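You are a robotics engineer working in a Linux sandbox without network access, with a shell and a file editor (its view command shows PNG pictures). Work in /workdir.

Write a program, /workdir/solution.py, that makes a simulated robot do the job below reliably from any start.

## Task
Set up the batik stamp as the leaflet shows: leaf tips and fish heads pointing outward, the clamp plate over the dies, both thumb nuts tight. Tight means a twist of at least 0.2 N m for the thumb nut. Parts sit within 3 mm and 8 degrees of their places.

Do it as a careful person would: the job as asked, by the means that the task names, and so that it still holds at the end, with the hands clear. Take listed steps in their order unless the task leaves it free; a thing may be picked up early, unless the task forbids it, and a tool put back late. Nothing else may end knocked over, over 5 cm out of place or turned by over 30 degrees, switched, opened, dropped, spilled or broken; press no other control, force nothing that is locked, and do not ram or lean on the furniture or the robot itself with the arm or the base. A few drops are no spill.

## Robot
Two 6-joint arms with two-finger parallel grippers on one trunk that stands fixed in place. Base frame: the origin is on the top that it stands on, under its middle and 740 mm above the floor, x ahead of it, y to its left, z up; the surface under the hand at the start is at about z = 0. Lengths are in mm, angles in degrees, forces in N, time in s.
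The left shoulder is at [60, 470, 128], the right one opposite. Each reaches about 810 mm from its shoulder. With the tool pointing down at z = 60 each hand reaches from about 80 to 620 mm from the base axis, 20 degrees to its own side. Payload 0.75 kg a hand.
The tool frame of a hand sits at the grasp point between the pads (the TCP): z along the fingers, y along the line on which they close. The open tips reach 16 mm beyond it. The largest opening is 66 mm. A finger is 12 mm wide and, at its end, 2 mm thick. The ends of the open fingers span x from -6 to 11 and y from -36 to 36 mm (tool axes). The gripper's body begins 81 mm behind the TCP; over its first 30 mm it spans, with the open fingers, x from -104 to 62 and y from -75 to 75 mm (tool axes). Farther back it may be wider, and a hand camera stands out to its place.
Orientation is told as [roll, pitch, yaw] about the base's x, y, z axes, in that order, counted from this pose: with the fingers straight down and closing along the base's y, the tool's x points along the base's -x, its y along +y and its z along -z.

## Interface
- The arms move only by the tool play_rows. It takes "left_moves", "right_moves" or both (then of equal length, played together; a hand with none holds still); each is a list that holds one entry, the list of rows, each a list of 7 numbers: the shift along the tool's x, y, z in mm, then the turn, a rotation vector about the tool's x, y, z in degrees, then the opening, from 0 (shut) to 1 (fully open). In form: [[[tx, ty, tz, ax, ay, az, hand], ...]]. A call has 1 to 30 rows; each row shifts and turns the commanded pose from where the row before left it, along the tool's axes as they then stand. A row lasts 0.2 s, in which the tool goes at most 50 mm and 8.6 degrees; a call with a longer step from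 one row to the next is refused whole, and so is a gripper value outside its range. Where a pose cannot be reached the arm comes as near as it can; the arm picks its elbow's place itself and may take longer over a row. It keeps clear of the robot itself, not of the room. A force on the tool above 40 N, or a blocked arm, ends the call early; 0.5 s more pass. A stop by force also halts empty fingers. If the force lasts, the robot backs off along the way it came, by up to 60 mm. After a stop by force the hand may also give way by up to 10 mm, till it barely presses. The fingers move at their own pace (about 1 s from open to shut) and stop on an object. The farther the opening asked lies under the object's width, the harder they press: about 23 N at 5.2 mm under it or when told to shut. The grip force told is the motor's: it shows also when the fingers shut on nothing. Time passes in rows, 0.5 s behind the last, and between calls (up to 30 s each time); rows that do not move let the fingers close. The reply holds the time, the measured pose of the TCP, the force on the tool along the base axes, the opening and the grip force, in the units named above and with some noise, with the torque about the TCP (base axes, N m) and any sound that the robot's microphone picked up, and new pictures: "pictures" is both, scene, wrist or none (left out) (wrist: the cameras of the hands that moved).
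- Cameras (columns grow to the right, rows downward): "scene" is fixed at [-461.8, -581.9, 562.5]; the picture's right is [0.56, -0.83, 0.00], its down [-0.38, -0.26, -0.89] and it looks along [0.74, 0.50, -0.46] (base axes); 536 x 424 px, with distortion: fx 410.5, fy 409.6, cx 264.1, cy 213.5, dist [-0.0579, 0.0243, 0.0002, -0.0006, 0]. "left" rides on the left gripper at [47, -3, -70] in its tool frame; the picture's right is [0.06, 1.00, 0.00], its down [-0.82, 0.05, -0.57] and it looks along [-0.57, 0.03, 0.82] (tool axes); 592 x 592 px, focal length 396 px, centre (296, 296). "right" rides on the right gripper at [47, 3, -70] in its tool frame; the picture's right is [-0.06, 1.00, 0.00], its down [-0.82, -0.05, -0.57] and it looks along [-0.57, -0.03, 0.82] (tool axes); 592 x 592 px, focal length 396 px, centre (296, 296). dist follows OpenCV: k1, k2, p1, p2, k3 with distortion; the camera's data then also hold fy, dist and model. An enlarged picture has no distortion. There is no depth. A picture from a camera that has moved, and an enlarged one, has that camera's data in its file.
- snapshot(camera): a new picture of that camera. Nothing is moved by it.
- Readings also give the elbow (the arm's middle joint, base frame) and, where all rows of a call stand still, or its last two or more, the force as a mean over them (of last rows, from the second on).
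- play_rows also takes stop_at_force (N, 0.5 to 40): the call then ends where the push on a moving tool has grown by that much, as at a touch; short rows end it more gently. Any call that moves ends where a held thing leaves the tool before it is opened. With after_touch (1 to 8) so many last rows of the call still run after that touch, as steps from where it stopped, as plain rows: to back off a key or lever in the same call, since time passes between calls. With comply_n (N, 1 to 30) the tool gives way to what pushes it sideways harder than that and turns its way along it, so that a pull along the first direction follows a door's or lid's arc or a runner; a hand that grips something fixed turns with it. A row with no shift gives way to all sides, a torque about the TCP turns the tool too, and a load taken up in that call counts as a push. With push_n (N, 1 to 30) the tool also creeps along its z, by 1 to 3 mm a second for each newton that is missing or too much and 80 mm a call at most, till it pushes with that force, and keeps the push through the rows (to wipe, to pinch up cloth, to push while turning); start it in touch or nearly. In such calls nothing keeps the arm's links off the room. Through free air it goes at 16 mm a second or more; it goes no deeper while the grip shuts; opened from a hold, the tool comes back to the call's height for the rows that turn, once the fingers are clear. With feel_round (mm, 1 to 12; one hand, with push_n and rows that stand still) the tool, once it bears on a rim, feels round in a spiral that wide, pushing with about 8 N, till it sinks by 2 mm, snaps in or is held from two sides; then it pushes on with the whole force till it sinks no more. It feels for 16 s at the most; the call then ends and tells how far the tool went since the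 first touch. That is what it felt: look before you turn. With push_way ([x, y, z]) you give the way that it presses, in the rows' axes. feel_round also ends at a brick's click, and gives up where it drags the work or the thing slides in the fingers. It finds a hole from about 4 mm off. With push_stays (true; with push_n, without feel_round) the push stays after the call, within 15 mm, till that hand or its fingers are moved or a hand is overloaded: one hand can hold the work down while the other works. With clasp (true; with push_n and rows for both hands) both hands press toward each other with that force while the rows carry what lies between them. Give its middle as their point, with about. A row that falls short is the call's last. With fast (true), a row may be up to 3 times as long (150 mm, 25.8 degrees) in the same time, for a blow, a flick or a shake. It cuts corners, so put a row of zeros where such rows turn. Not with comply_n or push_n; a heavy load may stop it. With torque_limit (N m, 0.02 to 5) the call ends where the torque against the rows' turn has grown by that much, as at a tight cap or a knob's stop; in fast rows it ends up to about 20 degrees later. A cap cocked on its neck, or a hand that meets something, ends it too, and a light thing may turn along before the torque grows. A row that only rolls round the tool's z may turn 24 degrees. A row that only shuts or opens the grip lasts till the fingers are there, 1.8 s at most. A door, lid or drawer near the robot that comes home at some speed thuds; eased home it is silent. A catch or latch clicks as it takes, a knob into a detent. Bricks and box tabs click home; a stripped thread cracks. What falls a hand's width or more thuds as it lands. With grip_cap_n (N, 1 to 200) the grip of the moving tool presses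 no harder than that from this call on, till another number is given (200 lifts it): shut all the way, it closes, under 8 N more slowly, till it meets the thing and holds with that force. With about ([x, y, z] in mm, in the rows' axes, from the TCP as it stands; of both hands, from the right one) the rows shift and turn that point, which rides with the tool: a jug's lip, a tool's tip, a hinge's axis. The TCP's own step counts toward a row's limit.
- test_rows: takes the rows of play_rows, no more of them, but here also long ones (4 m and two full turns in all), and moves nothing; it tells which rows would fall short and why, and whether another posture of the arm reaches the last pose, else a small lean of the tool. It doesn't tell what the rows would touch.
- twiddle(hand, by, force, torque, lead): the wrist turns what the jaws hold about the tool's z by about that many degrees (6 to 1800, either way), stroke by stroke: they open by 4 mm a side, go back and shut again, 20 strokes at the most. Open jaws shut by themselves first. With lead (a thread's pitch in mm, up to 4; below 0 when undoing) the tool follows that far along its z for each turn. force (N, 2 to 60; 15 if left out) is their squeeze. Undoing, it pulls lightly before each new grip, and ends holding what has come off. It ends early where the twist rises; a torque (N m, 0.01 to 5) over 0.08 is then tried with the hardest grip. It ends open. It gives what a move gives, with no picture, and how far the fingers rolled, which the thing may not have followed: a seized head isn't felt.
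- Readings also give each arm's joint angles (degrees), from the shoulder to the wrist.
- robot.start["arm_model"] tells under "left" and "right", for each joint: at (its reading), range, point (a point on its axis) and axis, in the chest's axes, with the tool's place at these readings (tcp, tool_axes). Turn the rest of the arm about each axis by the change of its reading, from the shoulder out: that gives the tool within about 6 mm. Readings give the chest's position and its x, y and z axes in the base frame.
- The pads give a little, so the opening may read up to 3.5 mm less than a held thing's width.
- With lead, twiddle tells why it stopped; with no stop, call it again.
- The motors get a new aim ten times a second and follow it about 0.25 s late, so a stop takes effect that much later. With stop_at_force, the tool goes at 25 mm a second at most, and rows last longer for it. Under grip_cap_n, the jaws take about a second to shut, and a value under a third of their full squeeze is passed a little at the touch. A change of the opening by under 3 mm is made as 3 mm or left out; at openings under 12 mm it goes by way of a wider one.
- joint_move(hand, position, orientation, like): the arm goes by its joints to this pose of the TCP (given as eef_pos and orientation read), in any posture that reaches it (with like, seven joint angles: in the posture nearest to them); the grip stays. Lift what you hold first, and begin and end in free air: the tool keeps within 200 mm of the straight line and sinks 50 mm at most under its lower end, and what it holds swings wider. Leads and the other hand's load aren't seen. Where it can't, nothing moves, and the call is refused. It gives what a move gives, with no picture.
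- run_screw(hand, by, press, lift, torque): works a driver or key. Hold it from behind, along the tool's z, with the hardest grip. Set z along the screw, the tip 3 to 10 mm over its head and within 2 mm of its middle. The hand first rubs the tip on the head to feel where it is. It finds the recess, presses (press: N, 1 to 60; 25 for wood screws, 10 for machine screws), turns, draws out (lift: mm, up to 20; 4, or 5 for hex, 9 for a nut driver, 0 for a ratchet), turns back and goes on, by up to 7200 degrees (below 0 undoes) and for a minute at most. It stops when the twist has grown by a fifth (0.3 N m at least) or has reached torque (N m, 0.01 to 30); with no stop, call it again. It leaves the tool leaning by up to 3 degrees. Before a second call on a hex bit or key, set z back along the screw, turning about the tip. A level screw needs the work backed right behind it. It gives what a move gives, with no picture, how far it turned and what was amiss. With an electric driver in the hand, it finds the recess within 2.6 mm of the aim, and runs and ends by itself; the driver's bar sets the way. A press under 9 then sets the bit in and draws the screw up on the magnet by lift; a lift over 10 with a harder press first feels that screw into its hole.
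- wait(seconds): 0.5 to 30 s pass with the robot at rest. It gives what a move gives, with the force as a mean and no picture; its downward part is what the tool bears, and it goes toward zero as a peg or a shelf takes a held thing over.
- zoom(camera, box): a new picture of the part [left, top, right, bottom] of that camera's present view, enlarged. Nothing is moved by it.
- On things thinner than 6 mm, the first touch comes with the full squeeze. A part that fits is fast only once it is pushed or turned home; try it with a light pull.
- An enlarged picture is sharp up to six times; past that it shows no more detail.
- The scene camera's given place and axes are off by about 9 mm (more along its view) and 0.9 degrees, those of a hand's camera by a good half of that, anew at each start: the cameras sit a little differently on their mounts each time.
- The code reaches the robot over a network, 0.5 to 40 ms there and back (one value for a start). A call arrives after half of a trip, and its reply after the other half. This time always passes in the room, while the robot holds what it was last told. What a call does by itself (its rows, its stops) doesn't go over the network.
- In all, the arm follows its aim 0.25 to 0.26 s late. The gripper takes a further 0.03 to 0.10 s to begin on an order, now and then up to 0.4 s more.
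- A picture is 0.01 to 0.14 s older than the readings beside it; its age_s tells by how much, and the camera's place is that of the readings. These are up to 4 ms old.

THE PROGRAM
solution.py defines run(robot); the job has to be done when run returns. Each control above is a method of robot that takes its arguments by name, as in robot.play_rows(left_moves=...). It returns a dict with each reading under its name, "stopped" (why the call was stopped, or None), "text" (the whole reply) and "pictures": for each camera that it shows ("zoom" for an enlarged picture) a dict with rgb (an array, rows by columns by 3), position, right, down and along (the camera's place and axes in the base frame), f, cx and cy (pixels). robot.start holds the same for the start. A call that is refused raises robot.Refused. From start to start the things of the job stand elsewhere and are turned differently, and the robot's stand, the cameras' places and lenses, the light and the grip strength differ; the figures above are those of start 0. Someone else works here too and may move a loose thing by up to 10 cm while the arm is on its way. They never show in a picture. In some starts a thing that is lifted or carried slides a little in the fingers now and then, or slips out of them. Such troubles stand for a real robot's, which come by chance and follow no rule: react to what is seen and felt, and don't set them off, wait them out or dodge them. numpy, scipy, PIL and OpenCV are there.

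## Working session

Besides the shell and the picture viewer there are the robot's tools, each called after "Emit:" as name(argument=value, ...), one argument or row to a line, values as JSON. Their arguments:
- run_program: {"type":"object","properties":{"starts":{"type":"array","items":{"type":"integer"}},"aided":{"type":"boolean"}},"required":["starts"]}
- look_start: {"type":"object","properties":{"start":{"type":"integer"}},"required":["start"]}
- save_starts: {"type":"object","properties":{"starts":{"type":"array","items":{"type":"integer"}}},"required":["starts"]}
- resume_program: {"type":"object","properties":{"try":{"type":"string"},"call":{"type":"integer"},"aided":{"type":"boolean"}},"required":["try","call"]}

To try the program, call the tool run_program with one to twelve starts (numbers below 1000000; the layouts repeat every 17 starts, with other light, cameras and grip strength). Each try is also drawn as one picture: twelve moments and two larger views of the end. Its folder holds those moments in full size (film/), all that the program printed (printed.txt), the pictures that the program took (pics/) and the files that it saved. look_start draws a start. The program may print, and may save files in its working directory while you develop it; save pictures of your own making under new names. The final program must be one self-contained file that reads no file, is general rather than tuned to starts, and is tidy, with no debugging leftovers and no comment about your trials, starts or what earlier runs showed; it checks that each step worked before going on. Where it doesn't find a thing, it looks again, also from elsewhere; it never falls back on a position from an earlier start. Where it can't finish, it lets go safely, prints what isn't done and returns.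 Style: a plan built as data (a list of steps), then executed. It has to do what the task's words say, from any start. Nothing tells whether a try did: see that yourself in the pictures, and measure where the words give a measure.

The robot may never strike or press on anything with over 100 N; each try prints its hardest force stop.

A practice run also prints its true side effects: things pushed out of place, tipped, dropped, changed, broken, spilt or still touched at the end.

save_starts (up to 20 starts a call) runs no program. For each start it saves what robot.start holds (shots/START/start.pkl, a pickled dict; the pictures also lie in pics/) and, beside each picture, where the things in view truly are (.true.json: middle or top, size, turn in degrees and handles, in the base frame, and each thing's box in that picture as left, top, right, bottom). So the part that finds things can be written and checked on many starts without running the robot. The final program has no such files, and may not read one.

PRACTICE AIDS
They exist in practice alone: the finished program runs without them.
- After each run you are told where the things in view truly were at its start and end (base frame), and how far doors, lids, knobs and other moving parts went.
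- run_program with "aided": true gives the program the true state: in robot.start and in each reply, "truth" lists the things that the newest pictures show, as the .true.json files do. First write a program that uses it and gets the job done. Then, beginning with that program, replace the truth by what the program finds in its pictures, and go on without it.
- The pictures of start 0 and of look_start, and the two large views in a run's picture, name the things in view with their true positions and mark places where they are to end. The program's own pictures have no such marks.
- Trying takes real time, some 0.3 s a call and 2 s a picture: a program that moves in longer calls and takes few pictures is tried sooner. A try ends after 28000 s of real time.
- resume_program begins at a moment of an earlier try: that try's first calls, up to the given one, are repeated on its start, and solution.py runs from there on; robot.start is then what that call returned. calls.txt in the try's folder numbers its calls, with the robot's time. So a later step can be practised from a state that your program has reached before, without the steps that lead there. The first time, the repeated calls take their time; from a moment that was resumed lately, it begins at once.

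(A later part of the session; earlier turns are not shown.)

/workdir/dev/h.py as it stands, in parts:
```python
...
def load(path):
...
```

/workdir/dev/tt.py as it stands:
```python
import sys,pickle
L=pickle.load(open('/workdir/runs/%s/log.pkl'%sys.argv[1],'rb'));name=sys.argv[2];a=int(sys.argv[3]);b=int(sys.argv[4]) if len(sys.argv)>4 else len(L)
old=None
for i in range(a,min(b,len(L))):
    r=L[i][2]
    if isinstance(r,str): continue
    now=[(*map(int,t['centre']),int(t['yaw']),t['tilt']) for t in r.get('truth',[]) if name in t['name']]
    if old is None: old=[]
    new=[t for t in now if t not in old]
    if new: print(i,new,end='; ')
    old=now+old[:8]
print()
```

View /tmp/a.png

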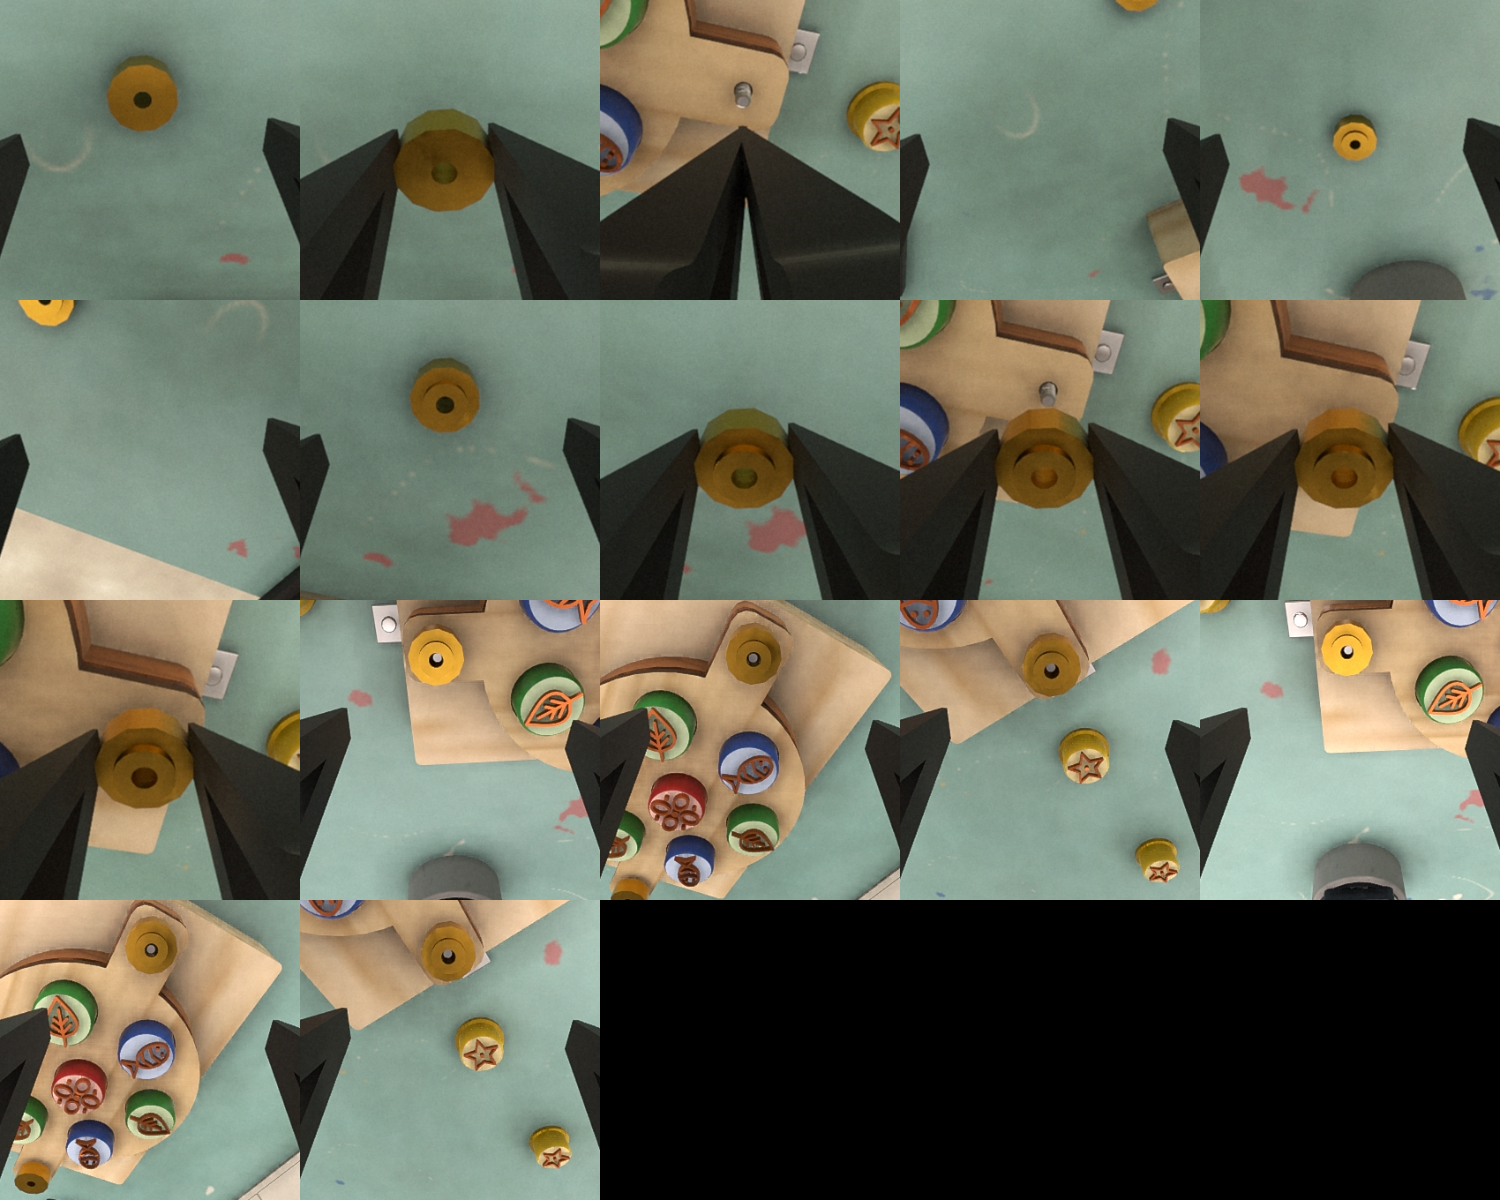

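```bash
cd /workdir && grep -A22 "STEP fit the clamp" runs/033_start38/notes.txt | grep -v "plate fit"| sed 's/  */ /g' | cut -c1-140; cd dev; python tt.py 033_start38 plate 255 330 | cut -c1-700; echo; python tr.py 033_start37 193 204 | cut -c1-130; python tr.py 033_start37 213 216 | cut -c1-130; grep -B0 -A14 "TROUBLE the nut is not" ../runs/033_start41/notes.txt | sed 's/  */ /g' | cut -c1-120;  python - <<'E'
import pickle,glob,numpy as np,os
for p in sorted(glob.glob('/workdir/runs/0[01]*')+glob.glob('/workdir/runs/02[0-6]*')):
    try:
        L=pickle.load(open(p+'/log.pkl','rb'))
        v=[r[s+'_gripper_force'] for n,k,r in L if not isinstance(r,str) for s in('left','right') if r.get(s+'_gripper_force',0)>10]
    except Exception: continue
    if v: print(os.path.basename(p),round(float(np.median(v)),1),end='; ')
E
```

```text
258 STEP fit the clamp plate
268 STOP play_rows stopped in row 6 (right hand): the held thing left the tool; the commanded pose is now the measured one
268 TROUBLE the right arm was stopped: stopped in row 6 (right hand): the held thing left the tool; the commanded pose is now the measured o
270 sweep plate look_around [ 375.19 -394.53 13.3 ]
284 hold plate 31.00 [ 0.03 0.86 0.46 0.11 0.04 -0.19] [-89.85 -0.63 12.72]
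286 hold plate 31.00 [-0.18 0.37 -0.58 0.23 0.05 0.14] [-90.22 -0.45 13.3 ]
286 TROUBLE inject plate 1 5 [ 273.39 -189.31 149.21]
293 hover 0.83
294 TROUBLE the plate is not in the fingers
296 sweep plate look_around [ 273.39 -189.31 66. ]
311 hold plate 31.00 [ 0.33 0.24 -0.1 0.06 -0.27 0.23] [-89.03 -0.3 10.85]
313 hold plate 31.00 [ 0.05 -0.07 -0.09 0.02 -0.06 0.08] [-88.96 -0.36 10.94]
255 [(377, -396, 15, -80, 0), (377, -396, 6, -80, 0)]; 267 [(377, -396, 15, -79, 0)]; 268 [(373, -397, 15, -79, 0)]; 282 [(373, -396, 15, -79, 0)]; 283 [(373, -396, 52, -79, 0)]; 284 [(374, -396, 54, -79, 0)]; 285 [(276, -101, 139, -90, 0)]; 287 [(278, -99, 96, -90, 0)]; 289 [(278, -99, 97, -90, 3)]; 290 [(278, -99, 95, -91, 2)]; 296 [(278, -99, 96, -91, 0)]; 309 [(279, -99, 95, -91, 0)]; 310 [(277, -100, 135, -91, 0)]; 312 [(277, -100, 136, -90, 0)]; 313 [(276, -100, 136, -90, 0)]; 314 [(277, -99, 107, -90, 2)]; 315 [(274, -99, 102, -90, 2)]; 316 [(276, -99, 101, -90, 2)]; 318 [(275, -100, 74, -90, 1)]; 322 [(275, -100, 73, -90, 0)]; 

193 play_ l 1 t421 [152.9 -57.1 129.9] [-79.3  51.   37.1  -2.   94.4  -7.6] o 65.6 F [ 0.4 -4.7 -3.3] P  
194 play_ l 19 t426 [279.2 420.  292.7] [-11.5 -13.2  90.4  -2.4 103.9 -14.5] o 65.6 F [ 4.7 -2.2  3.5]   
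195 play_ r 21 t430 [93.3 36.6 68.5] [81.9 43.8 61.6 12.2 74.1 89.5] o 65.6 F [ -1.  -11.9  -0.7]   
196 play_ r 1 t431 [93.2 36.7 68.5] [81.9 43.8 61.6 12.2 74.1 89.5] o 65.6 F [ -1.5 -11.2   0.2] P  
197 play_ r 5 t433 [85.2 43.3 39.1] [82.9 45.8 64.  12.9 68.1 88.4] o 50.6 F [0.7 1.  3.7]   
198 play_ r 11 t436 [84.4 43.6 34.9] [83.  46.2 64.1 12.8 67.7 88.3] o 50.6 F [-0.3  4.3  1. ]   
199 play_ r 11 t438 [83.9 41.9 32.8] [83.  46.3 64.3 13.  67.8 88.4] o 50.6 F [-0.9 -1.5  0.9]   
200 play_ r 11 t441 [83.4 39.9 31.9] [83.  46.3 64.6 13.  68.  88.2] o 50.6 F [-2.3 -6.3 -1.4]   
201 play_ r 11 t444 [84.7 42.4 35.1] [82.9 46.3 63.9 12.8 68.3 88. ] o 50.6 F [-1.3 -3.7  1.3]   
202 play_ r 5 t446 [81.  42.5 28.3] [83.2 46.9 64.1 13.2 67.7 88.2] o 50.6 F [-3.3 -7.2  5.8]   
203 play_ r 1 t446 [80.7 42.8 27.8] [83.3 47.  64.1 13.1 67.7 88.3] o 50.6 F [-3.6 -2.1  7.3]   
213 play_ r 11 t457 [96.4 42.3 56.5] [81.6 43.8 64.1 12.7 68.9 88.3] o 51.2 F [ 6.  -7.3 28.2]   
214 play_ r 11 t458 [96.4 42.3 56.5] [81.6 43.8 64.1 12.7 68.9 88.3] o 51.2 F [ 6.4 -8.4 29.6]   
215 play_ r 13 t460 [96.6 41.8 56.4] [81.6 43.8 64.  12.7 69.1 88.4] o 50.2 F [0.3 3.4 3.1]  stopped in row 10 (right hand): the f
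590 TROUBLE the nut is not in the fingers
592 sweep nut look_around [ 366.79 -151.19 15.52]
611 TROUBLE the fingers did not get down beside the nut
624 TROUBLE the fingers did not get down beside the nut
637 TROUBLE the fingers did not get down beside the nut
644 STOP play_rows stopped in row 3 (right hand): the arm was blocked (hand on something outside); the commanded pose is
644 TROUBLE the right arm was stopped: stopped in row 3 (right hand): the arm was blocked (hand on something outside); t
014_start21 33.1; 015_start21 32.4; 016_start21 33.0; 018_start22 33.0; 022_start22 33.0; 026_start23 33.0; 026_start27 33.0; 026_start28 33.0; 026_start30 33.0; 
```

```bash
cd /workdir && ls && wc -l src/*.py && cat dev.sh build.sh && cat src/p0_head.py src/p1_arm.py
```

```text
build.sh
dev
dev.sh
mont.py
pics
runs
shots
solution.py
src
start0
   87 src/p0_head.py
  208 src/p1_arm.py
  282 src/p2_vision.py
  225 src/p3_find.py
  278 src/p4_bench.py
  443 src/p5_job.py
   35 src/t_ctrl.py
   21 src/t_exp.py
   17 src/t_head.py
   24 src/t_survey.py
   77 src/tail_dev.py
   27 src/tail_log.py
 1724 total
#!/bin/sh
# usage: [INJ="{'leaf':(1,.3)}"] dev.sh [RUN CALL]
cd /workdir; ./build.sh src/tail_dev.py
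[ -n "$1" ] && sed -i "s/^RESUME = None/RESUME = ('$1', $2)/" solution.py
[ -n "$INJ" ] && sed -i "s/^INJECT = {}/INJECT = $INJ/" solution.py
exit 0
#!/bin/sh
cd /workdir
cat src/p[0-9]_*.py "$@" > solution.py
python -m py_compile solution.py && rm -rf __pycache__
"""Sets up the batik stamp: seven dies on their pegs, the clamp plate, two thumb nuts.

Lengths are in mm and angles in degrees. A pose is a 4 x 4 matrix in the base frame; the
pose of a part has its origin in the middle of its underside.
"""
from dataclasses import dataclass
from functools import cached_property
from itertools import islice, product

import cv2
import numpy as np
from numpy.linalg import inv, norm
from scipy.optimize import least_squares
from scipy.spatial.transform import Rotation


class Trouble(Exception):
    """A step did not go as it should."""


# ---------------------------------------------------------------- geometry

def wrap(angle, period=360):
    return (angle + period / 2) % period - period / 2


def heading(angle):
    """Unit vectors in the plane."""
    return np.stack([np.cos(np.radians(angle)), np.sin(np.radians(angle))], -1)


def bearing(vector):
    return np.degrees(np.arctan2(vector[..., 1], vector[..., 0]))


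def shift(x=0.0, y=0.0, z=0.0):
    offset = np.stack(np.broadcast_arrays(x, y, z), -1)
    pose = np.tile(np.eye(4), offset.shape[:-1] + (1, 1))
    pose[..., :3, 3] = offset
    return pose


def turn(axis, angle):
    i, j = {"x": (1, 2), "y": (2, 0), "z": (0, 1)}[axis]
    angle = np.radians(angle)
    pose = np.tile(np.eye(4), np.shape(angle) + (1, 1))
    pose[..., i, i] = pose[..., j, j] = np.cos(angle)
    pose[..., j, i] = np.sin(angle)
    pose[..., i, j] = -np.sin(angle)
    return pose


def upright(x, y, z=0.0, yaw=0.0):
    return shift(x, y, z) @ turn("z", yaw)


def to_pose(step):
    """The pose that a shift and a rotation vector stand for."""
    step = np.asarray(step, float)
    pose = shift(step[..., 0], step[..., 1], step[..., 2])
    pose[..., :3, :3] = Rotation.from_rotvec(step[..., 3:], degrees=True).as_matrix()
    return pose


def to_step(pose):
    spin = Rotation.from_matrix(pose[..., :3, :3]).as_rotvec(degrees=True)
    return np.concatenate([pose[..., :3, 3], spin], -1)


def apply(pose, points):
    return np.asarray(points) @ np.swapaxes(pose[..., :3, :3], -1, -2) + pose[..., None, :3, 3]


def yaw_of(pose):
    return bearing(pose[..., :2, 0])


def lean_of(pose):
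    return np.degrees(np.arccos(np.clip(pose[..., 2, 2], -1, 1)))


def grid(*axes):
    """Every combination of the values, as one flat array for each axis."""
    return [a.ravel() for a in np.meshgrid(*axes, indexing="ij")]


FINGERS_DOWN = turn("y", 180)


# ---------------------------------------------------------------- the arms

JOINT_LOW = np.array([-170, -85, 14, -165, 12, -170])
JOINT_HIGH = np.array([170, 78, 160, 165, 122, 170])
JOINT_FRICTION = np.array([0.25, 0.45, 0.45, 0.2, 0.2, 0.45])
FULL_OPENING = 66.0
ROW_SHIFT, ROW_TURN = 35.0, 8.0
SHOULDER = np.eye(6)[1]
# A dying wiggle of the aims, which frees the joints from their friction.
WIGGLE = np.outer(np.r_[np.linspace(2.6, 0.3, 10) * np.tile([1, -1], 5), 0],
                  JOINT_FRICTION * [1, -1, 1, 1, 1, 1])

# Expected size of an arm's errors: joint zeros, camera mount, seat on the table.
ERROR_SIZE = np.array([1.5, 0.7, 0.7, 2.5, 2.5, 2.5] + [4.0] * 3 + [0.4] * 3 + [2.0] * 3 + [0.25] * 3)


def sag(q):
    """How far the soft joints rest from their aim under the arm's weight."""
    slopes = np.sin(np.radians(np.cumsum(q[..., [1, 2, 4]], -1)))
    return slopes @ np.array([[0, 0.83, 0, 0, 0, 0], [0, 0.57, 0.8, 0, 0, 0], [0, 0.13, 0.2, 0, 0, 0]])


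class Arm:
    """One arm. Postures q are joint angles as read; pose(q) is where the tool truly is."""

    def __init__(self, robot, side):
        self.robot, self.side = robot, side
        start = robot.start
        model = start["arm_model"][side]
        chest = shift(*start["chest position"])
        chest[:3, :3] = np.transpose(start["chest axes"])
        points = apply(chest, [model["point"][i] for i in (1, 3, 5)] + [model["tcp"]])
        self.shoulder = points[0]
        self.links = norm(np.diff(points, axis=0), axis=1)
        self.errors = np.zeros(len(ERROR_SIZE))
        self.take_reading(start)
        self.lens = inv(self.chain(self.q)[-1]) @ camera_pose(start["pictures"][side])
        self.aim = self.q - sag(self.q)
        self.jaws = FULL_OPENING
        self.load = np.zeros((0, 4))

    def chain(self, q):
        """Frames of elbow, wrist and tool."""
        upper, fore, hand = self.links
        waist = shift(*self.shoulder) @ turn("z", q[..., 0])
        elbow = waist @ turn("y", q[..., 1]) @ shift(z=upper)
        wrist = elbow @ turn("y", q[..., 2]) @ shift(z=fore)
        tool = wrist @ turn("z", q[..., 3]) @ turn("y", q[..., 4]) @ turn("z", q[..., 5])
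        return elbow, wrist, tool @ shift(z=hand)

    def unchain(self, tool):
        upper, fore, hand = self.links
        to_wrist = tool[..., :3, 3] - hand * tool[..., :3, 2] - self.shoulder
        cosine = (norm(to_wrist, axis=-1) ** 2 - upper ** 2 - fore ** 2) / (2 * upper * fore)
        bend = np.arccos(np.clip(cosine, -1, 1))
        lift = (np.arctan2(norm(to_wrist[..., :2], axis=-1), to_wrist[..., 2])
                - np.arctan2(fore * np.sin(bend), upper + fore * np.cos(bend)))
        waist, lift, bend = bearing(to_wrist), np.degrees(lift), np.degrees(bend)
        rest = turn("y", -lift - bend) @ turn("z", -waist) @ tool
        roll = np.degrees(np.arctan2(rest[..., 2, 1], -rest[..., 2, 0]))
        return np.stack([waist, lift, bend, bearing(rest[..., :2, 2]), lean_of(rest), roll], -1)

    def seat(self):
        return shift(*self.shoulder) @ to_pose(self.errors[12:]) @ shift(*-self.shoulder)

    def pose(self, q=None):
        q = self.q if q is None else q
        return self.seat() @ self.chain(q + self.errors[:6])[-1]

    def mount(self):
        return self.lens @ to_pose(self.errors[6:12])

    def solve(self, pose):
        return self.unchain(inv(self.seat()) @ pose) - self.errors[:6]

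    def take_reading(self, reply):
        self.reply = reply
        roll, pitch, yaw = reply[self.side + "_orientation"]
        self.q = self.unchain(upright(*reply[self.side + "_eef_pos"], yaw)
                              @ turn("y", pitch) @ turn("x", roll) @ FINGERS_DOWN)
        self.opening = reply[self.side + "_opening"]
        self.force = np.array(reply[self.side + "_ft_force"])
        self.twist = reply[self.side + "_ft_torque"][2]

    def send(self, steps, **options):
        rows = [[*map(float, step), float(self.jaws / FULL_OPENING)] for step in steps]
        try:
            reply = self.robot.play_rows(**{self.side + "_moves": [rows]}, **options)
        except self.robot.Refused as refusal:
            raise Trouble(f"a move of the {self.side} arm was refused: {refusal}") from refusal
        self.take_reading(reply)
        return reply

    def play(self, aims, **options):
        """Sends the joints' aim through these postures, one to a row; tells whether it got through."""
        for first in range(0, len(aims), 30):
            part = np.vstack([self.aim, aims[first:first + 30]])
            poses = self.chain(part)[-1]
            reply = self.send(to_step(inv(poses[:-1]) @ poses[1:]), **options)
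            self.aim = part[-1]
            if reply["stopped"] or "out of reach" in reply["text"]:
                self.aim = self.q - sag(self.q)
                if reply["stopped"]:
                    raise Trouble(f"the {self.side} arm was stopped: {reply['stopped']}")
                note("SHORT", reply["text"][reply["text"].index("out of reach"):][:160])
                return False
        return True

    def follow(self, path, pace=1.0):
        """Runs along a finely divided path of postures, leading each joint by its friction."""
        path = np.asarray(path)
        way = np.clip(path[-1] - path[-min(6, len(path))], -1, 1)
        lead = np.linspace(self.aim - path[0] + sag(path[0]), way * JOINT_FRICTION, len(path))
        aims = path - sag(path) + lead
        poses = self.chain(aims)[-1]
        steps = to_step(inv(poses[:-1]) @ poses[1:])
        effort = np.maximum(norm(steps[:, :3], axis=1) / (ROW_SHIFT * pace),
                            norm(steps[:, 3:], axis=1) / ROW_TURN)
        along = np.r_[0, np.cumsum(effort + 1e-6)]
        sizes = np.r_[0.5, np.ones(int(along[-1])), 0.6, 0.2]
        marks = np.cumsum(sizes) / sizes.sum() * along[-1]
        if not self.play(np.stack([np.interp(marks, along, joint) for joint in aims.T], -1)):
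            raise Trouble(f"the {self.side} arm cannot reach that far")
        self.aim = self.aim + 0.3 * np.clip(self.q - path[-1], -1.5, 1.5)

    def glide(self, pose, pace=0.4):
        """Moves the tool in a straight line."""
        here = self.pose()
        path = self.solve(here @ to_pose(np.linspace(0, to_step(inv(here) @ pose), 12)))
        self.follow(np.clip(path, JOINT_LOW - 3, JOINT_HIGH + 3), pace)

    def settle(self, goal, near, point=(0, 0, 0), rounds=8):
        """Brings a point of the tool within near of where the posture goal has it."""
        for number in range(rounds):
            self.play(goal - sag(goal) + WIGGLE)
            level = np.r_[self.q[0], goal[1], self.q[2:]]
            here, there, wanted = apply(self.pose(np.array([self.q, level, goal])), [point])[:, 0]
            off = there - wanted
            if norm(off[:2]) < near * (1 + 0.1 * number) and abs(here[2] - wanted[2]) < 5:
                break
            trust = max(0.4, 0.8 * 0.75 ** number) * np.array([1, 1, 1, 0.7, 0.4, 1])
            self.aim = self.aim + trust * np.clip(self.q - goal, -2, 2)
        return norm(off[:2])

    def lever(self, q):
        """How far the tool sinks for a degree of the shoulder."""
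        return np.radians(norm((self.pose(q)[:3, 3] - self.shoulder)[:2]))

    def hover(self, pose, height, near, point=(0, 0, 0)):
        """Comes to rest where the shoulder alone, sinking by height, leads to the pose."""
        goal = self.solve(pose)
        goal[1] -= height / self.lever(goal)
        if norm((self.pose() - self.pose(goal))[:3, 3]) > 10:
            self.glide(shift(z=4) @ self.pose(goal))
        return self.settle(goal, near, point)

    def sink(self, height, press=3.0, point=(0, 0, 0)):
        """Lowers a point of the tool to a height, and gives how far it stays above it.

        Only the shoulder moves, so the point keeps its line. Its aim goes at most press deeper."""
        def left():
            return apply(self.pose(), [point])[0, 2] - height

        lever, lead = self.lever(self.q), 0.7 * JOINT_FRICTION[1]
        allowed = (left() + press) / lever + JOINT_FRICTION[1]
        for _ in range(5):
            step = min(left() / lever + lead, allowed)
            if left() < 0.6 or step < 0.02:
                break
            self.play(np.linspace(self.aim, self.aim + step * SHOULDER, 2 + int(step * lever / 3))[1:])
            allowed, lead = allowed - step, 0
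        return left()

    def keep_height(self, height, near):
        for _ in range(6):
            above = self.pose()[2, 3] - height
            if abs(above) < near:
                break
            self.play([self.aim + 0.6 * above / self.lever(self.q) * SHOULDER])

    def jiggle(self):
        """Wiggles the tool about while the shoulder keeps pressing."""
        self.play(self.aim + WIGGLE * (1 - SHOULDER))

    def roll(self, angle, row=22, **options):
        """Turns the wrist alone to this angle; tells whether it got there unstopped."""
        count = 1 + int(abs(angle - self.aim[5]) / row)
        stopped = self.send([[0] * 5 + [(angle - self.aim[5]) / count]] * count, **options)["stopped"]
        self.aim = self.q - sag(self.q) if stopped else np.r_[self.aim[:5], angle]
        return not stopped

    def feel(self, width, push):
        """Feels round on a rim until the held part sinks in. Only a stop takes the push off again."""
        down = -self.pose()[2, :3]
        stopped = self.send([[0] * 6], push_n=push, feel_round=width, push_way=down.tolist())["stopped"]
        for _ in range(3):
            stopped = stopped or self.send([[*3 * down, 0, 0, 0]], stop_at_force=0.5)["stopped"]
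        self.aim = self.q - sag(self.q)

    def set_jaws(self, opening, **options):
        self.jaws = opening
        self.play([self.aim], **options)

    def look(self):
        self.play([self.aim], pictures="wrist")
        return View(self)
```

```bash
cd /workdir && cat src/p5_job.py
```

```text
# ---------------------------------------------------------------- the job

SURVEY_STATIONS = [(230, 280), (330, 90), (130, 190), (380, 340)]
SURVEY_ROLLS = [150, 90, 30, -30, -90, -150]
# Roll of the wrist, distance and lean of the tool for the calibrating views of the block.
BLOCK_VIEWS = [(-140, 200, 15), (-100, 240, -8), (-60, 170, 0), (-20, 190, 32), (20, 260, 10),
               (60, 170, 0), (100, 240, -8), (140, 200, 20)]
# How far a part may have swung about the line between the pads.
SWINGS = [0, 4, -4, 8, -8, 13, -13, 19, -19, 26, -26]
STROKE, THREAD_START, SCREWING_HEIGHT = 150.0, 6.0, 97.0
LEAST_TWIST, WANTED_TWIST = 0.25, 0.38
ATTEMPTS = 6


class Job:
    def __init__(self, robot):
        self.arms = [Arm(robot, side) for side in ("left", "right")]
        self.bench = Bench(self.arms)
        self.held, self.holder, self.taken_at, self.last_seen = None, None, None, None

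    # ---- getting about

    def station(self, arm, x, y):
        """The posture high over a point on the arm's own side."""
        return arm.solve(upright(x, np.copysign(y, arm.shoulder[1]), 290) @ FINGERS_DOWN)

    def park(self, arm):
        posture = self.station(arm, 280, 420)
        if np.abs(arm.q - posture)[:3].max() > 4:
            arm.follow(self.bench.route(arm, posture))

    def clear_hands(self):
        for arm in self.arms:
            self.park(arm)

    def go(self, arm, posture, pace=1.0):
        for other in self.arms:
            if other is not arm:
                self.park(other)
        arm.follow(self.bench.route(arm, posture), pace)

    def look_at(self, arm, target, roll, distance, lean):
        """A view of the target from about this side and distance, or None if out of reach."""
        leans = lean + np.arange(0, 45, 5.0)
        tools = turn("z", bearing(target - arm.shoulder)) @ turn("y", 180 - leans) @ turn("z", roll)
        sight = apply(turn("y", -14), [(0, 0, distance)])[0] + arm.lens[:3, 3]
        postures = arm.solve(shift(*target) @ tools @ shift(*-sight))
        room = self.bench.room(arm, postures, hand_spheres(FULL_OPENING), self.bench.prisms())
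        able = within_limits(postures) & (postures[:, 2] > 26) & (room > ROUTE_ROOM)
        if not able.any():
            return None
        arm.jaws = FULL_OPENING
        self.go(arm, postures[np.argmax(able)])
        return arm.look()

    def look_around(self, target):
        """Near views of the target from three sides."""
        arms = sorted(self.arms, key=lambda arm: norm(arm.shoulder - target))
        views = (self.look_at(arm, target, roll, 180, 0) for arm in arms for roll in (120, 0, -120, -60, 60))
        return list(islice(filter(None, views), 3))

    def survey(self, station):
        views = []
        for arm in self.arms:
            arm.jaws = FULL_OPENING
            for roll in SURVEY_ROLLS:
                self.go(arm, np.r_[self.station(arm, *station)[:5], roll])
                views.append(arm.look())
        return views

    # ---- getting to know the table

    def get_bearings(self):
        """Finds the block and calibrates both arms and their cameras on it."""
        bench, views, sightings = self.bench, [], []

        def sight_block(view):
            match = view and find_outline(view, "block", 0)
            if match:
                bench.block = match.pose if bench.block is None else bench.block
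                sightings.append((view, inv(view.camera()) @ match.pose, match.information))

        def sighted(times):
            return all(sum(each[0].arm is arm for each in sightings) >= times for arm in self.arms)

        def recalibrate():
            bench.block = calibrate(self.arms, sightings, bench.block)
            bench.loose, bench.rest, bench.bare[:] = [], None, False
            self.take_stock(views)

        self.clear_hands()
        for station in SURVEY_STATIONS:
            new = self.survey(station)
            views += new
            for arm in self.arms:
                arm.table_hue = table_hue([view for view in views if view.arm is arm])
            for view in new:
                sight_block(view)
            if sighted(1):
                break
        else:
            raise Trouble("the block was not found")
        recalibrate()
        for arm, (roll, distance, lean) in product(self.arms, BLOCK_VIEWS):
            sight_block(self.look_at(arm, self.block_top(), roll, distance, lean))
        if not sighted(5):
            raise Trouble("the block was seen too seldom to calibrate the arms")
        recalibrate()
        self.last_seen = self.block_top()

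    def block_top(self):
        return self.bench.block[:3, 3] + [0, 0, DISC_TOP]

    def take_stock(self, views):
        for view in views:
            self.bench.notice(view)
        if not self.fitted("plate"):
            self.bench.notice_plate(views)
        self.bench.map_ground(views)

    def fitted(self, kind):
        return [part for part in self.bench.fitted if part.kind == kind]

    def loose(self, kind):
        return [part for part in self.bench.loose if part.kind == kind]

    def free_places(self, kind):
        places = PEGS.get(kind) or (STUDS if kind == "nut" else [shift(z=PLATE_SEAT)])
        places = [self.bench.block @ place for place in places]
        return [place for place in places if all(part.gap(place) > 10 for part in self.fitted(kind))]

    def missing(self, kind):
        return len(self.free_places(kind)) > len(self.loose(kind))

    def examine(self, views, kind):
        """Takes stock; while a part of the kind is missing, also gives one that lies fallen."""
        bench = self.bench
        self.take_stock(views)
        for place in self.free_places(kind):
            if any(sits(view, kind, place, THREAD_START * (kind == "nut")) for view in views):
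                bench.loose = [part for part in bench.loose if part.gap(place) > 10]
                (bench.loose if kind == "nut" else bench.fitted).append(Part(kind, place))
        if kind == "plate" or not self.missing(kind):
            return None
        for view, part in product(views, bench.loose + bench.fitted):
            if part.kind != "plate":
                view.hide(apply(part.pose, part.corners()))
        return find_fallen(views, kind, lambda points: bench.to_tall(points[None])[0] > 15)

    def search(self, kind):
        """Looks for missing parts: where one was last, on the block, then all over the table."""
        sweeps = [(self.look_around, self.last_seen), (self.look_around, self.block_top())]
        sweeps += [(self.survey, station) for station in SURVEY_STATIONS]
        for _ in range(12):
            if not sweeps or not self.missing(kind):
                break
            sweep, where = sweeps.pop(0)
            note("sweep", kind, sweep.__name__, np.array(where))
            fallen = self.examine(sweep(where), kind)
            fallen = fallen and self.examine(self.look_around(fallen.middle()), kind)
            if fallen:
                self.rescue(fallen)
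                sweeps.insert(0, (self.look_around, self.last_seen))

    # ---- taking parts and setting them down

    def approach(self, kind, tilts):
        """Brings a hand over a loose part, and gives the part and the move planned for it."""
        bench, goals, options = self.bench, self.free_places(kind), grips(kind, tilts)
        part = max(self.loose(kind), key=lambda part: abs(part.pose[1, 3] - bench.block[1, 3]))
        move = (plan_move(bench, self.arms, part, goals, options)
                or plan_relay(bench, self.arms, part, goals, options))
        if move is None:
            raise Trouble(f"the {kind} is out of reach")
        arm = move.arm
        arm.jaws = FULL_OPENING
        self.go(arm, arm.solve(part.pose @ move.grip @ shift(z=-APPROACH)))
        view = arm.look()
        bench.loose.remove(part)
        self.last_seen = part.middle()
        for seen in bench.notice_plate([view], part.pose) if kind == "plate" else bench.notice(view):
            if seen.kind == kind and seen.gap(part.pose) < 10:
                seen.pose = aligned(kind, seen.pose, part.pose)
                if abs(yaw_of(inv(part.pose) @ seen.pose)) < 16 and bench.admits(
                        arm, seen.pose @ move.grip, WIDTHS[kind] + JAW_PLAY, bench.around(seen)):
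                    return seen, move
        note("TROUBLE moved", kind, part.pose[:3, 3])
        return None, None

    def close_on(self, arm, part, grip):
        """Lowers the fingers beside the part, no lower than the table, and shuts them."""
        pose = part.pose @ grip
        tips = apply(pose, [(x, 0, FINGER[0, 0]) for x in FINGER[0, 1:3]])
        pose = shift(z=max(0, -tips[:, 2].min())) @ pose
        arm.jaws = WIDTHS[part.kind] + JAW_PLAY
        arm.hover(pose, 10, 1.2)
        if arm.sink(pose[2, 3], 1) > 4.5:
            raise Trouble(f"the fingers did not get down beside the {part.kind}")
        self.bench.loose = [other for other in self.bench.loose if other is not part]
        self.holder, self.taken_at = arm, pose
        arm.set_jaws(0)

    def pick_up(self, arm, part, grip):
        self.close_on(arm, part, grip)
        self.held = Part(part.kind, inv(arm.pose()) @ part.pose)
        self.note_load(arm)
        arm.glide(shift(z=15) @ self.taken_at @ shift(z=-25))
        self.check_fingers(arm)

    def note_load(self, arm):
        arm.load = np.pad(apply(self.held.pose, self.held.corners()), [(0, 0), (0, 1)])

    def holds(self, arm):
        return self.held is not None and arm.opening > WIDTHS[self.held.kind] - 12

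    def check_fingers(self, arm):
        if not self.holds(arm):
            raise Trouble(f"the {self.held.kind} is not in the fingers")
        self.last_seen = np.r_[arm.pose()[:2, 3], min(arm.pose()[2, 3] - 40, DISC_TOP)]

    def check_hold(self, arm):
        """Measures how the held part sits in the fingers, and gives how far it has slid."""
        held, view = self.held, arm.look()
        self.check_fingers(arm)
        expected, pad = arm.pose() @ held.pose, shift(2.5, 0, 10)
        for guess in arm.pose() @ pad @ turn("y", SWINGS) @ inv(pad) @ held.pose:
            pose = fit_part(view, held.kind, guess)
            if pose is not None:
                held.pose = inv(arm.pose()) @ pose
                self.note_load(arm)
                note("hold", held.kind, arm.opening, to_step(inv(expected) @ pose), held.pose[:3, 3])
                return np.abs(to_step(inv(expected) @ pose)[:5 if held.kind == "nut" else 6]).max()
        raise Trouble(f"the {held.kind} is not seen in the fingers")

    def let_go(self, arm):
        arm.set_jaws(min(arm.opening + 9, FULL_OPENING))
        self.held, self.holder, arm.load = None, None, np.zeros((0, 4))
        arm.glide(shift(z=APPROACH) @ arm.pose())
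        arm.jaws = FULL_OPENING

    def set_down(self, arm, pose):
        """Lets the held part go with the tool at this pose, or as near above it as the part allows."""
        self.go(arm, arm.solve(shift(z=30) @ pose), 0.7)
        self.check_fingers(arm)
        arm.hover(pose, 12, 2)
        arm.sink(pose[2, 3], 1)
        self.last_seen = Part(self.held.kind, pose @ self.held.pose).middle()
        self.let_go(arm)

    def rescue(self, part):
        """Sets a fallen part on the table, turned toward standing."""
        move = plan_rescue(self.bench, self.arms, part)
        note("TROUBLE rescue", part.kind, part.middle(), lean_of(part.pose), move and move.goal[:3, 3], move and lean_of(move.goal))
        if move is None:
            raise Trouble(f"a fallen {part.kind} is out of reach")
        self.bench.loose.append(part)
        try:
            self.go(move.arm, move.arm.solve(part.pose @ move.grip @ shift(z=-APPROACH)))
        finally:
            self.bench.loose.remove(part)
        self.last_seen = part.middle()
        self.pick_up(move.arm, part, move.grip)
        self.set_down(move.arm, move.goal @ move.grip)

    def free_hand(self):
        """After a trouble: puts back what the hand still carries, and opens it."""
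        arm = self.holder
        if arm is not None and self.holds(arm):
            arm.glide(shift(z=25) @ arm.pose())
            self.set_down(arm, self.taken_at)
        elif arm is not None:
            self.let_go(arm)

    # ---- fitting parts

    def fit_all(self, kind, tilts, fit):
        """Fills every place for a kind of part. fit puts one in, given the arm that holds it."""
        for _ in range(20):
            self.search(kind)
            if not self.free_places(kind):
                return
            if not self.loose(kind):
                raise Trouble(f"no loose {kind} was found")
            if kind == "nut" and self.finish_started_nut():
                continue
            part, move = self.approach(kind, tilts)
            if move is None:
                continue
            self.pick_up(move.arm, part, move.grip)
            self.check_hold(move.arm)
            if move.goal[2, 3] < DISC_TOP / 2:
                self.set_down(move.arm, move.goal @ move.grip)
            else:
                fit(self, move.arm, move.goal)
        raise Trouble(f"a {kind} could not be got hold of")

    def offset(self, arm, goal):
        """Shift and turn of the held part from its goal."""
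        return to_step(inv(goal) @ arm.pose() @ self.held.pose)

    def line_up(self, arm, entry, gap, near):
        """Brings the held part to rest gap above the pose in which it enters its place."""
        for _ in range(4):
            kind, hold = self.held.kind, self.held.pose
            if not self.bench.admits(arm, entry @ inv(hold), WIDTHS[kind], self.bench.around_places()):
                raise Trouble(f"the {kind} has slid too far in the fingers")
            off = arm.hover(entry @ inv(hold), gap, near, hold[:3, 3])
            note("hover", off)
            if self.check_hold(arm) < 1.2:
                break

    def lower(self, arm, height):
        """Lowers the underside of the held part, where it is gripped, and gives what is left."""
        foot = apply(inv(self.held.pose), [(0, 0, 10)]) * [1, 1, 0]
        return arm.sink(height, 3, apply(self.held.pose, foot)[0])

    def insert(self, arm, goal, over, entry, gap, near, slack):
        """Carries the held part to over above its goal, and lowers it to within slack of that.

        It meets its pegs entry above the goal, and is lined up, to within near, gap above there."""
        posture = arm.solve(shift(z=over) @ goal @ inv(self.held.pose))
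        self.go(arm, posture.clip(JOINT_LOW, JOINT_HIGH), 0.7)
        self.check_hold(arm)
        for number in range(5):
            self.line_up(arm, shift(z=entry) @ goal, gap, near)
            caught = self.lower(arm, goal[2, 3]) > slack
            for _ in range(2):
                if caught:
                    note("caught", self.offset(arm, goal), arm.force)
                    arm.jiggle()
                    caught = self.offset(arm, goal)[2] > slack
            if caught and number > 0:
                note("feel")
                arm.feel(4, 6)
                self.check_hold(arm)
                self.lower(arm, goal[2, 3])
            self.check_hold(arm)
            note("sunk", self.offset(arm, goal), arm.force)
            if self.offset(arm, goal)[2] < slack:
                return
            arm.glide(shift(z=gap + 4) @ arm.pose())
        raise Trouble(f"the {self.held.kind} does not go into its place")

    def leave(self, arm, kind, goal):
        """Lets go, and looks, if need be from several sides, whether the part sits in its place."""
        self.let_go(arm)
        self.last_seen = goal[:3, 3]
        if not (sits(arm.look(), kind, goal)
                or any(sits(view, kind, goal) for view in self.look_around(goal[:3, 3]))):
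            raise Trouble(f"the {kind} does not sit in its place")
        self.bench.fitted.append(Part(kind, goal))

    def fit_die(self, arm, goal):
        self.insert(arm, goal, over=42, entry=10, gap=8, near=0.7, slack=4.5)
        self.leave(arm, self.held.kind, goal)

    def fit_plate(self, arm, goal):
        self.insert(arm, goal, over=65, entry=15, gap=12, near=0.7, slack=3.5)
        self.leave(arm, "plate", goal)

    def fit_nut(self, arm, goal):
        self.insert(arm, shift(z=THREAD_START) @ goal, over=36, entry=4, gap=8, near=0.6, slack=2)
        self.held = None
        self.screw_down(arm)
        self.leave(arm, "nut", goal)

    def finish_started_nut(self):
        """Tightens a nut that is already on its stud; tells whether there was one."""
        for nut, place in product(self.loose("nut"), self.free_places("nut")):
            if norm((nut.pose - place)[:3, 3]) < 3:
                grip = shift(z=2) @ grips("nut", [0])
                move = plan_move(self.bench, self.arms, nut, [place], grip)
                if move is None:
                    raise Trouble("the nut on its stud is out of reach")
                self.go(move.arm, move.arm.solve(place @ move.grip @ shift(z=-APPROACH)))
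                self.close_on(move.arm, nut, move.grip)
                self.screw_down(move.arm)
                self.leave(move.arm, "nut", place)
                return True
        return False

    def screw_down(self, arm):
        """Turns the gripped nut down its stud, stroke by stroke, until it is tight."""
        frictions = []
        for _ in range(12):
            if arm.opening < WIDTHS["nut"] - 4:
                raise Trouble("the nut has left the fingers")
            free = arm.roll(STROKE, 12, torque_limit=0.15)
            note("stroke", arm.q[5], arm.twist, arm.pose()[:3, 3], arm.opening)
            if not free and frictions and self.tighten(arm, np.mean(frictions)):
                return
            arm.set_jaws(WIDTHS["nut"] + JAW_PLAY)
            arm.keep_height(SCREWING_HEIGHT, 2.5)
            if not arm.roll(-STROKE):
                raise Trouble("the open fingers caught on something")
            frictions.append(abs(arm.twist))
            arm.keep_height(SCREWING_HEIGHT, 2.5)
            arm.set_jaws(0)
        raise Trouble("the nut does not get tight")

    def tighten(self, arm, friction):
        """Turns on in small steps; tells whether the twist, less the wrist's friction, got high enough."""
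        twists = [0]
        while len(twists) < 10 and twists[-1] < WANTED_TWIST:
            arm.roll(arm.aim[5] + 2)
            twists.append(arm.twist - friction)
        note("twists", np.array(twists), friction)
        return sum(twist > LEAST_TWIST for twist in twists) > 1 or twists[-1] >= WANTED_TWIST


# ---------------------------------------------------------------- the plan

PLAN = [("find the stamp block", Job.get_bearings, ()),
        ("fit the flower die", Job.fit_all, ("flower", TILTS, Job.fit_die)),
        ("fit the leaf dies", Job.fit_all, ("leaf", TILTS, Job.fit_die)),
        ("fit the fish dies", Job.fit_all, ("fish", TILTS, Job.fit_die)),
        ("fit the clamp plate", Job.fit_all, ("plate", TILTS, Job.fit_plate)),
        ("fit and tighten the thumb nuts", Job.fit_all, ("nut", [0], Job.fit_nut))]
LAST_STEP = ("clear the hands", Job.clear_hands, ())


def carry_out(job, name, action, arguments):
    """Tries a step, emptying the hand after each trouble; tells whether it got done."""
    for _ in range(ATTEMPTS):
        try:
            job.free_hand()
            action(job, *arguments)
            return True
        except Trouble as trouble:
            note("TROUBLE", trouble)
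            print(f"Trouble with the step '{name}': {trouble}.")
    return False


def run(robot):
    job, steps = Job(robot), list(PLAN)
    while steps and (note("STEP", steps[0][0]) or carry_out(job, *steps[0])):
        steps.pop(0)
    if not carry_out(job, *LAST_STEP):
        steps.append(LAST_STEP)
    print("Not done: " + "; ".join(step[0] for step in steps) + "." if steps else "The stamp is set up.")
```

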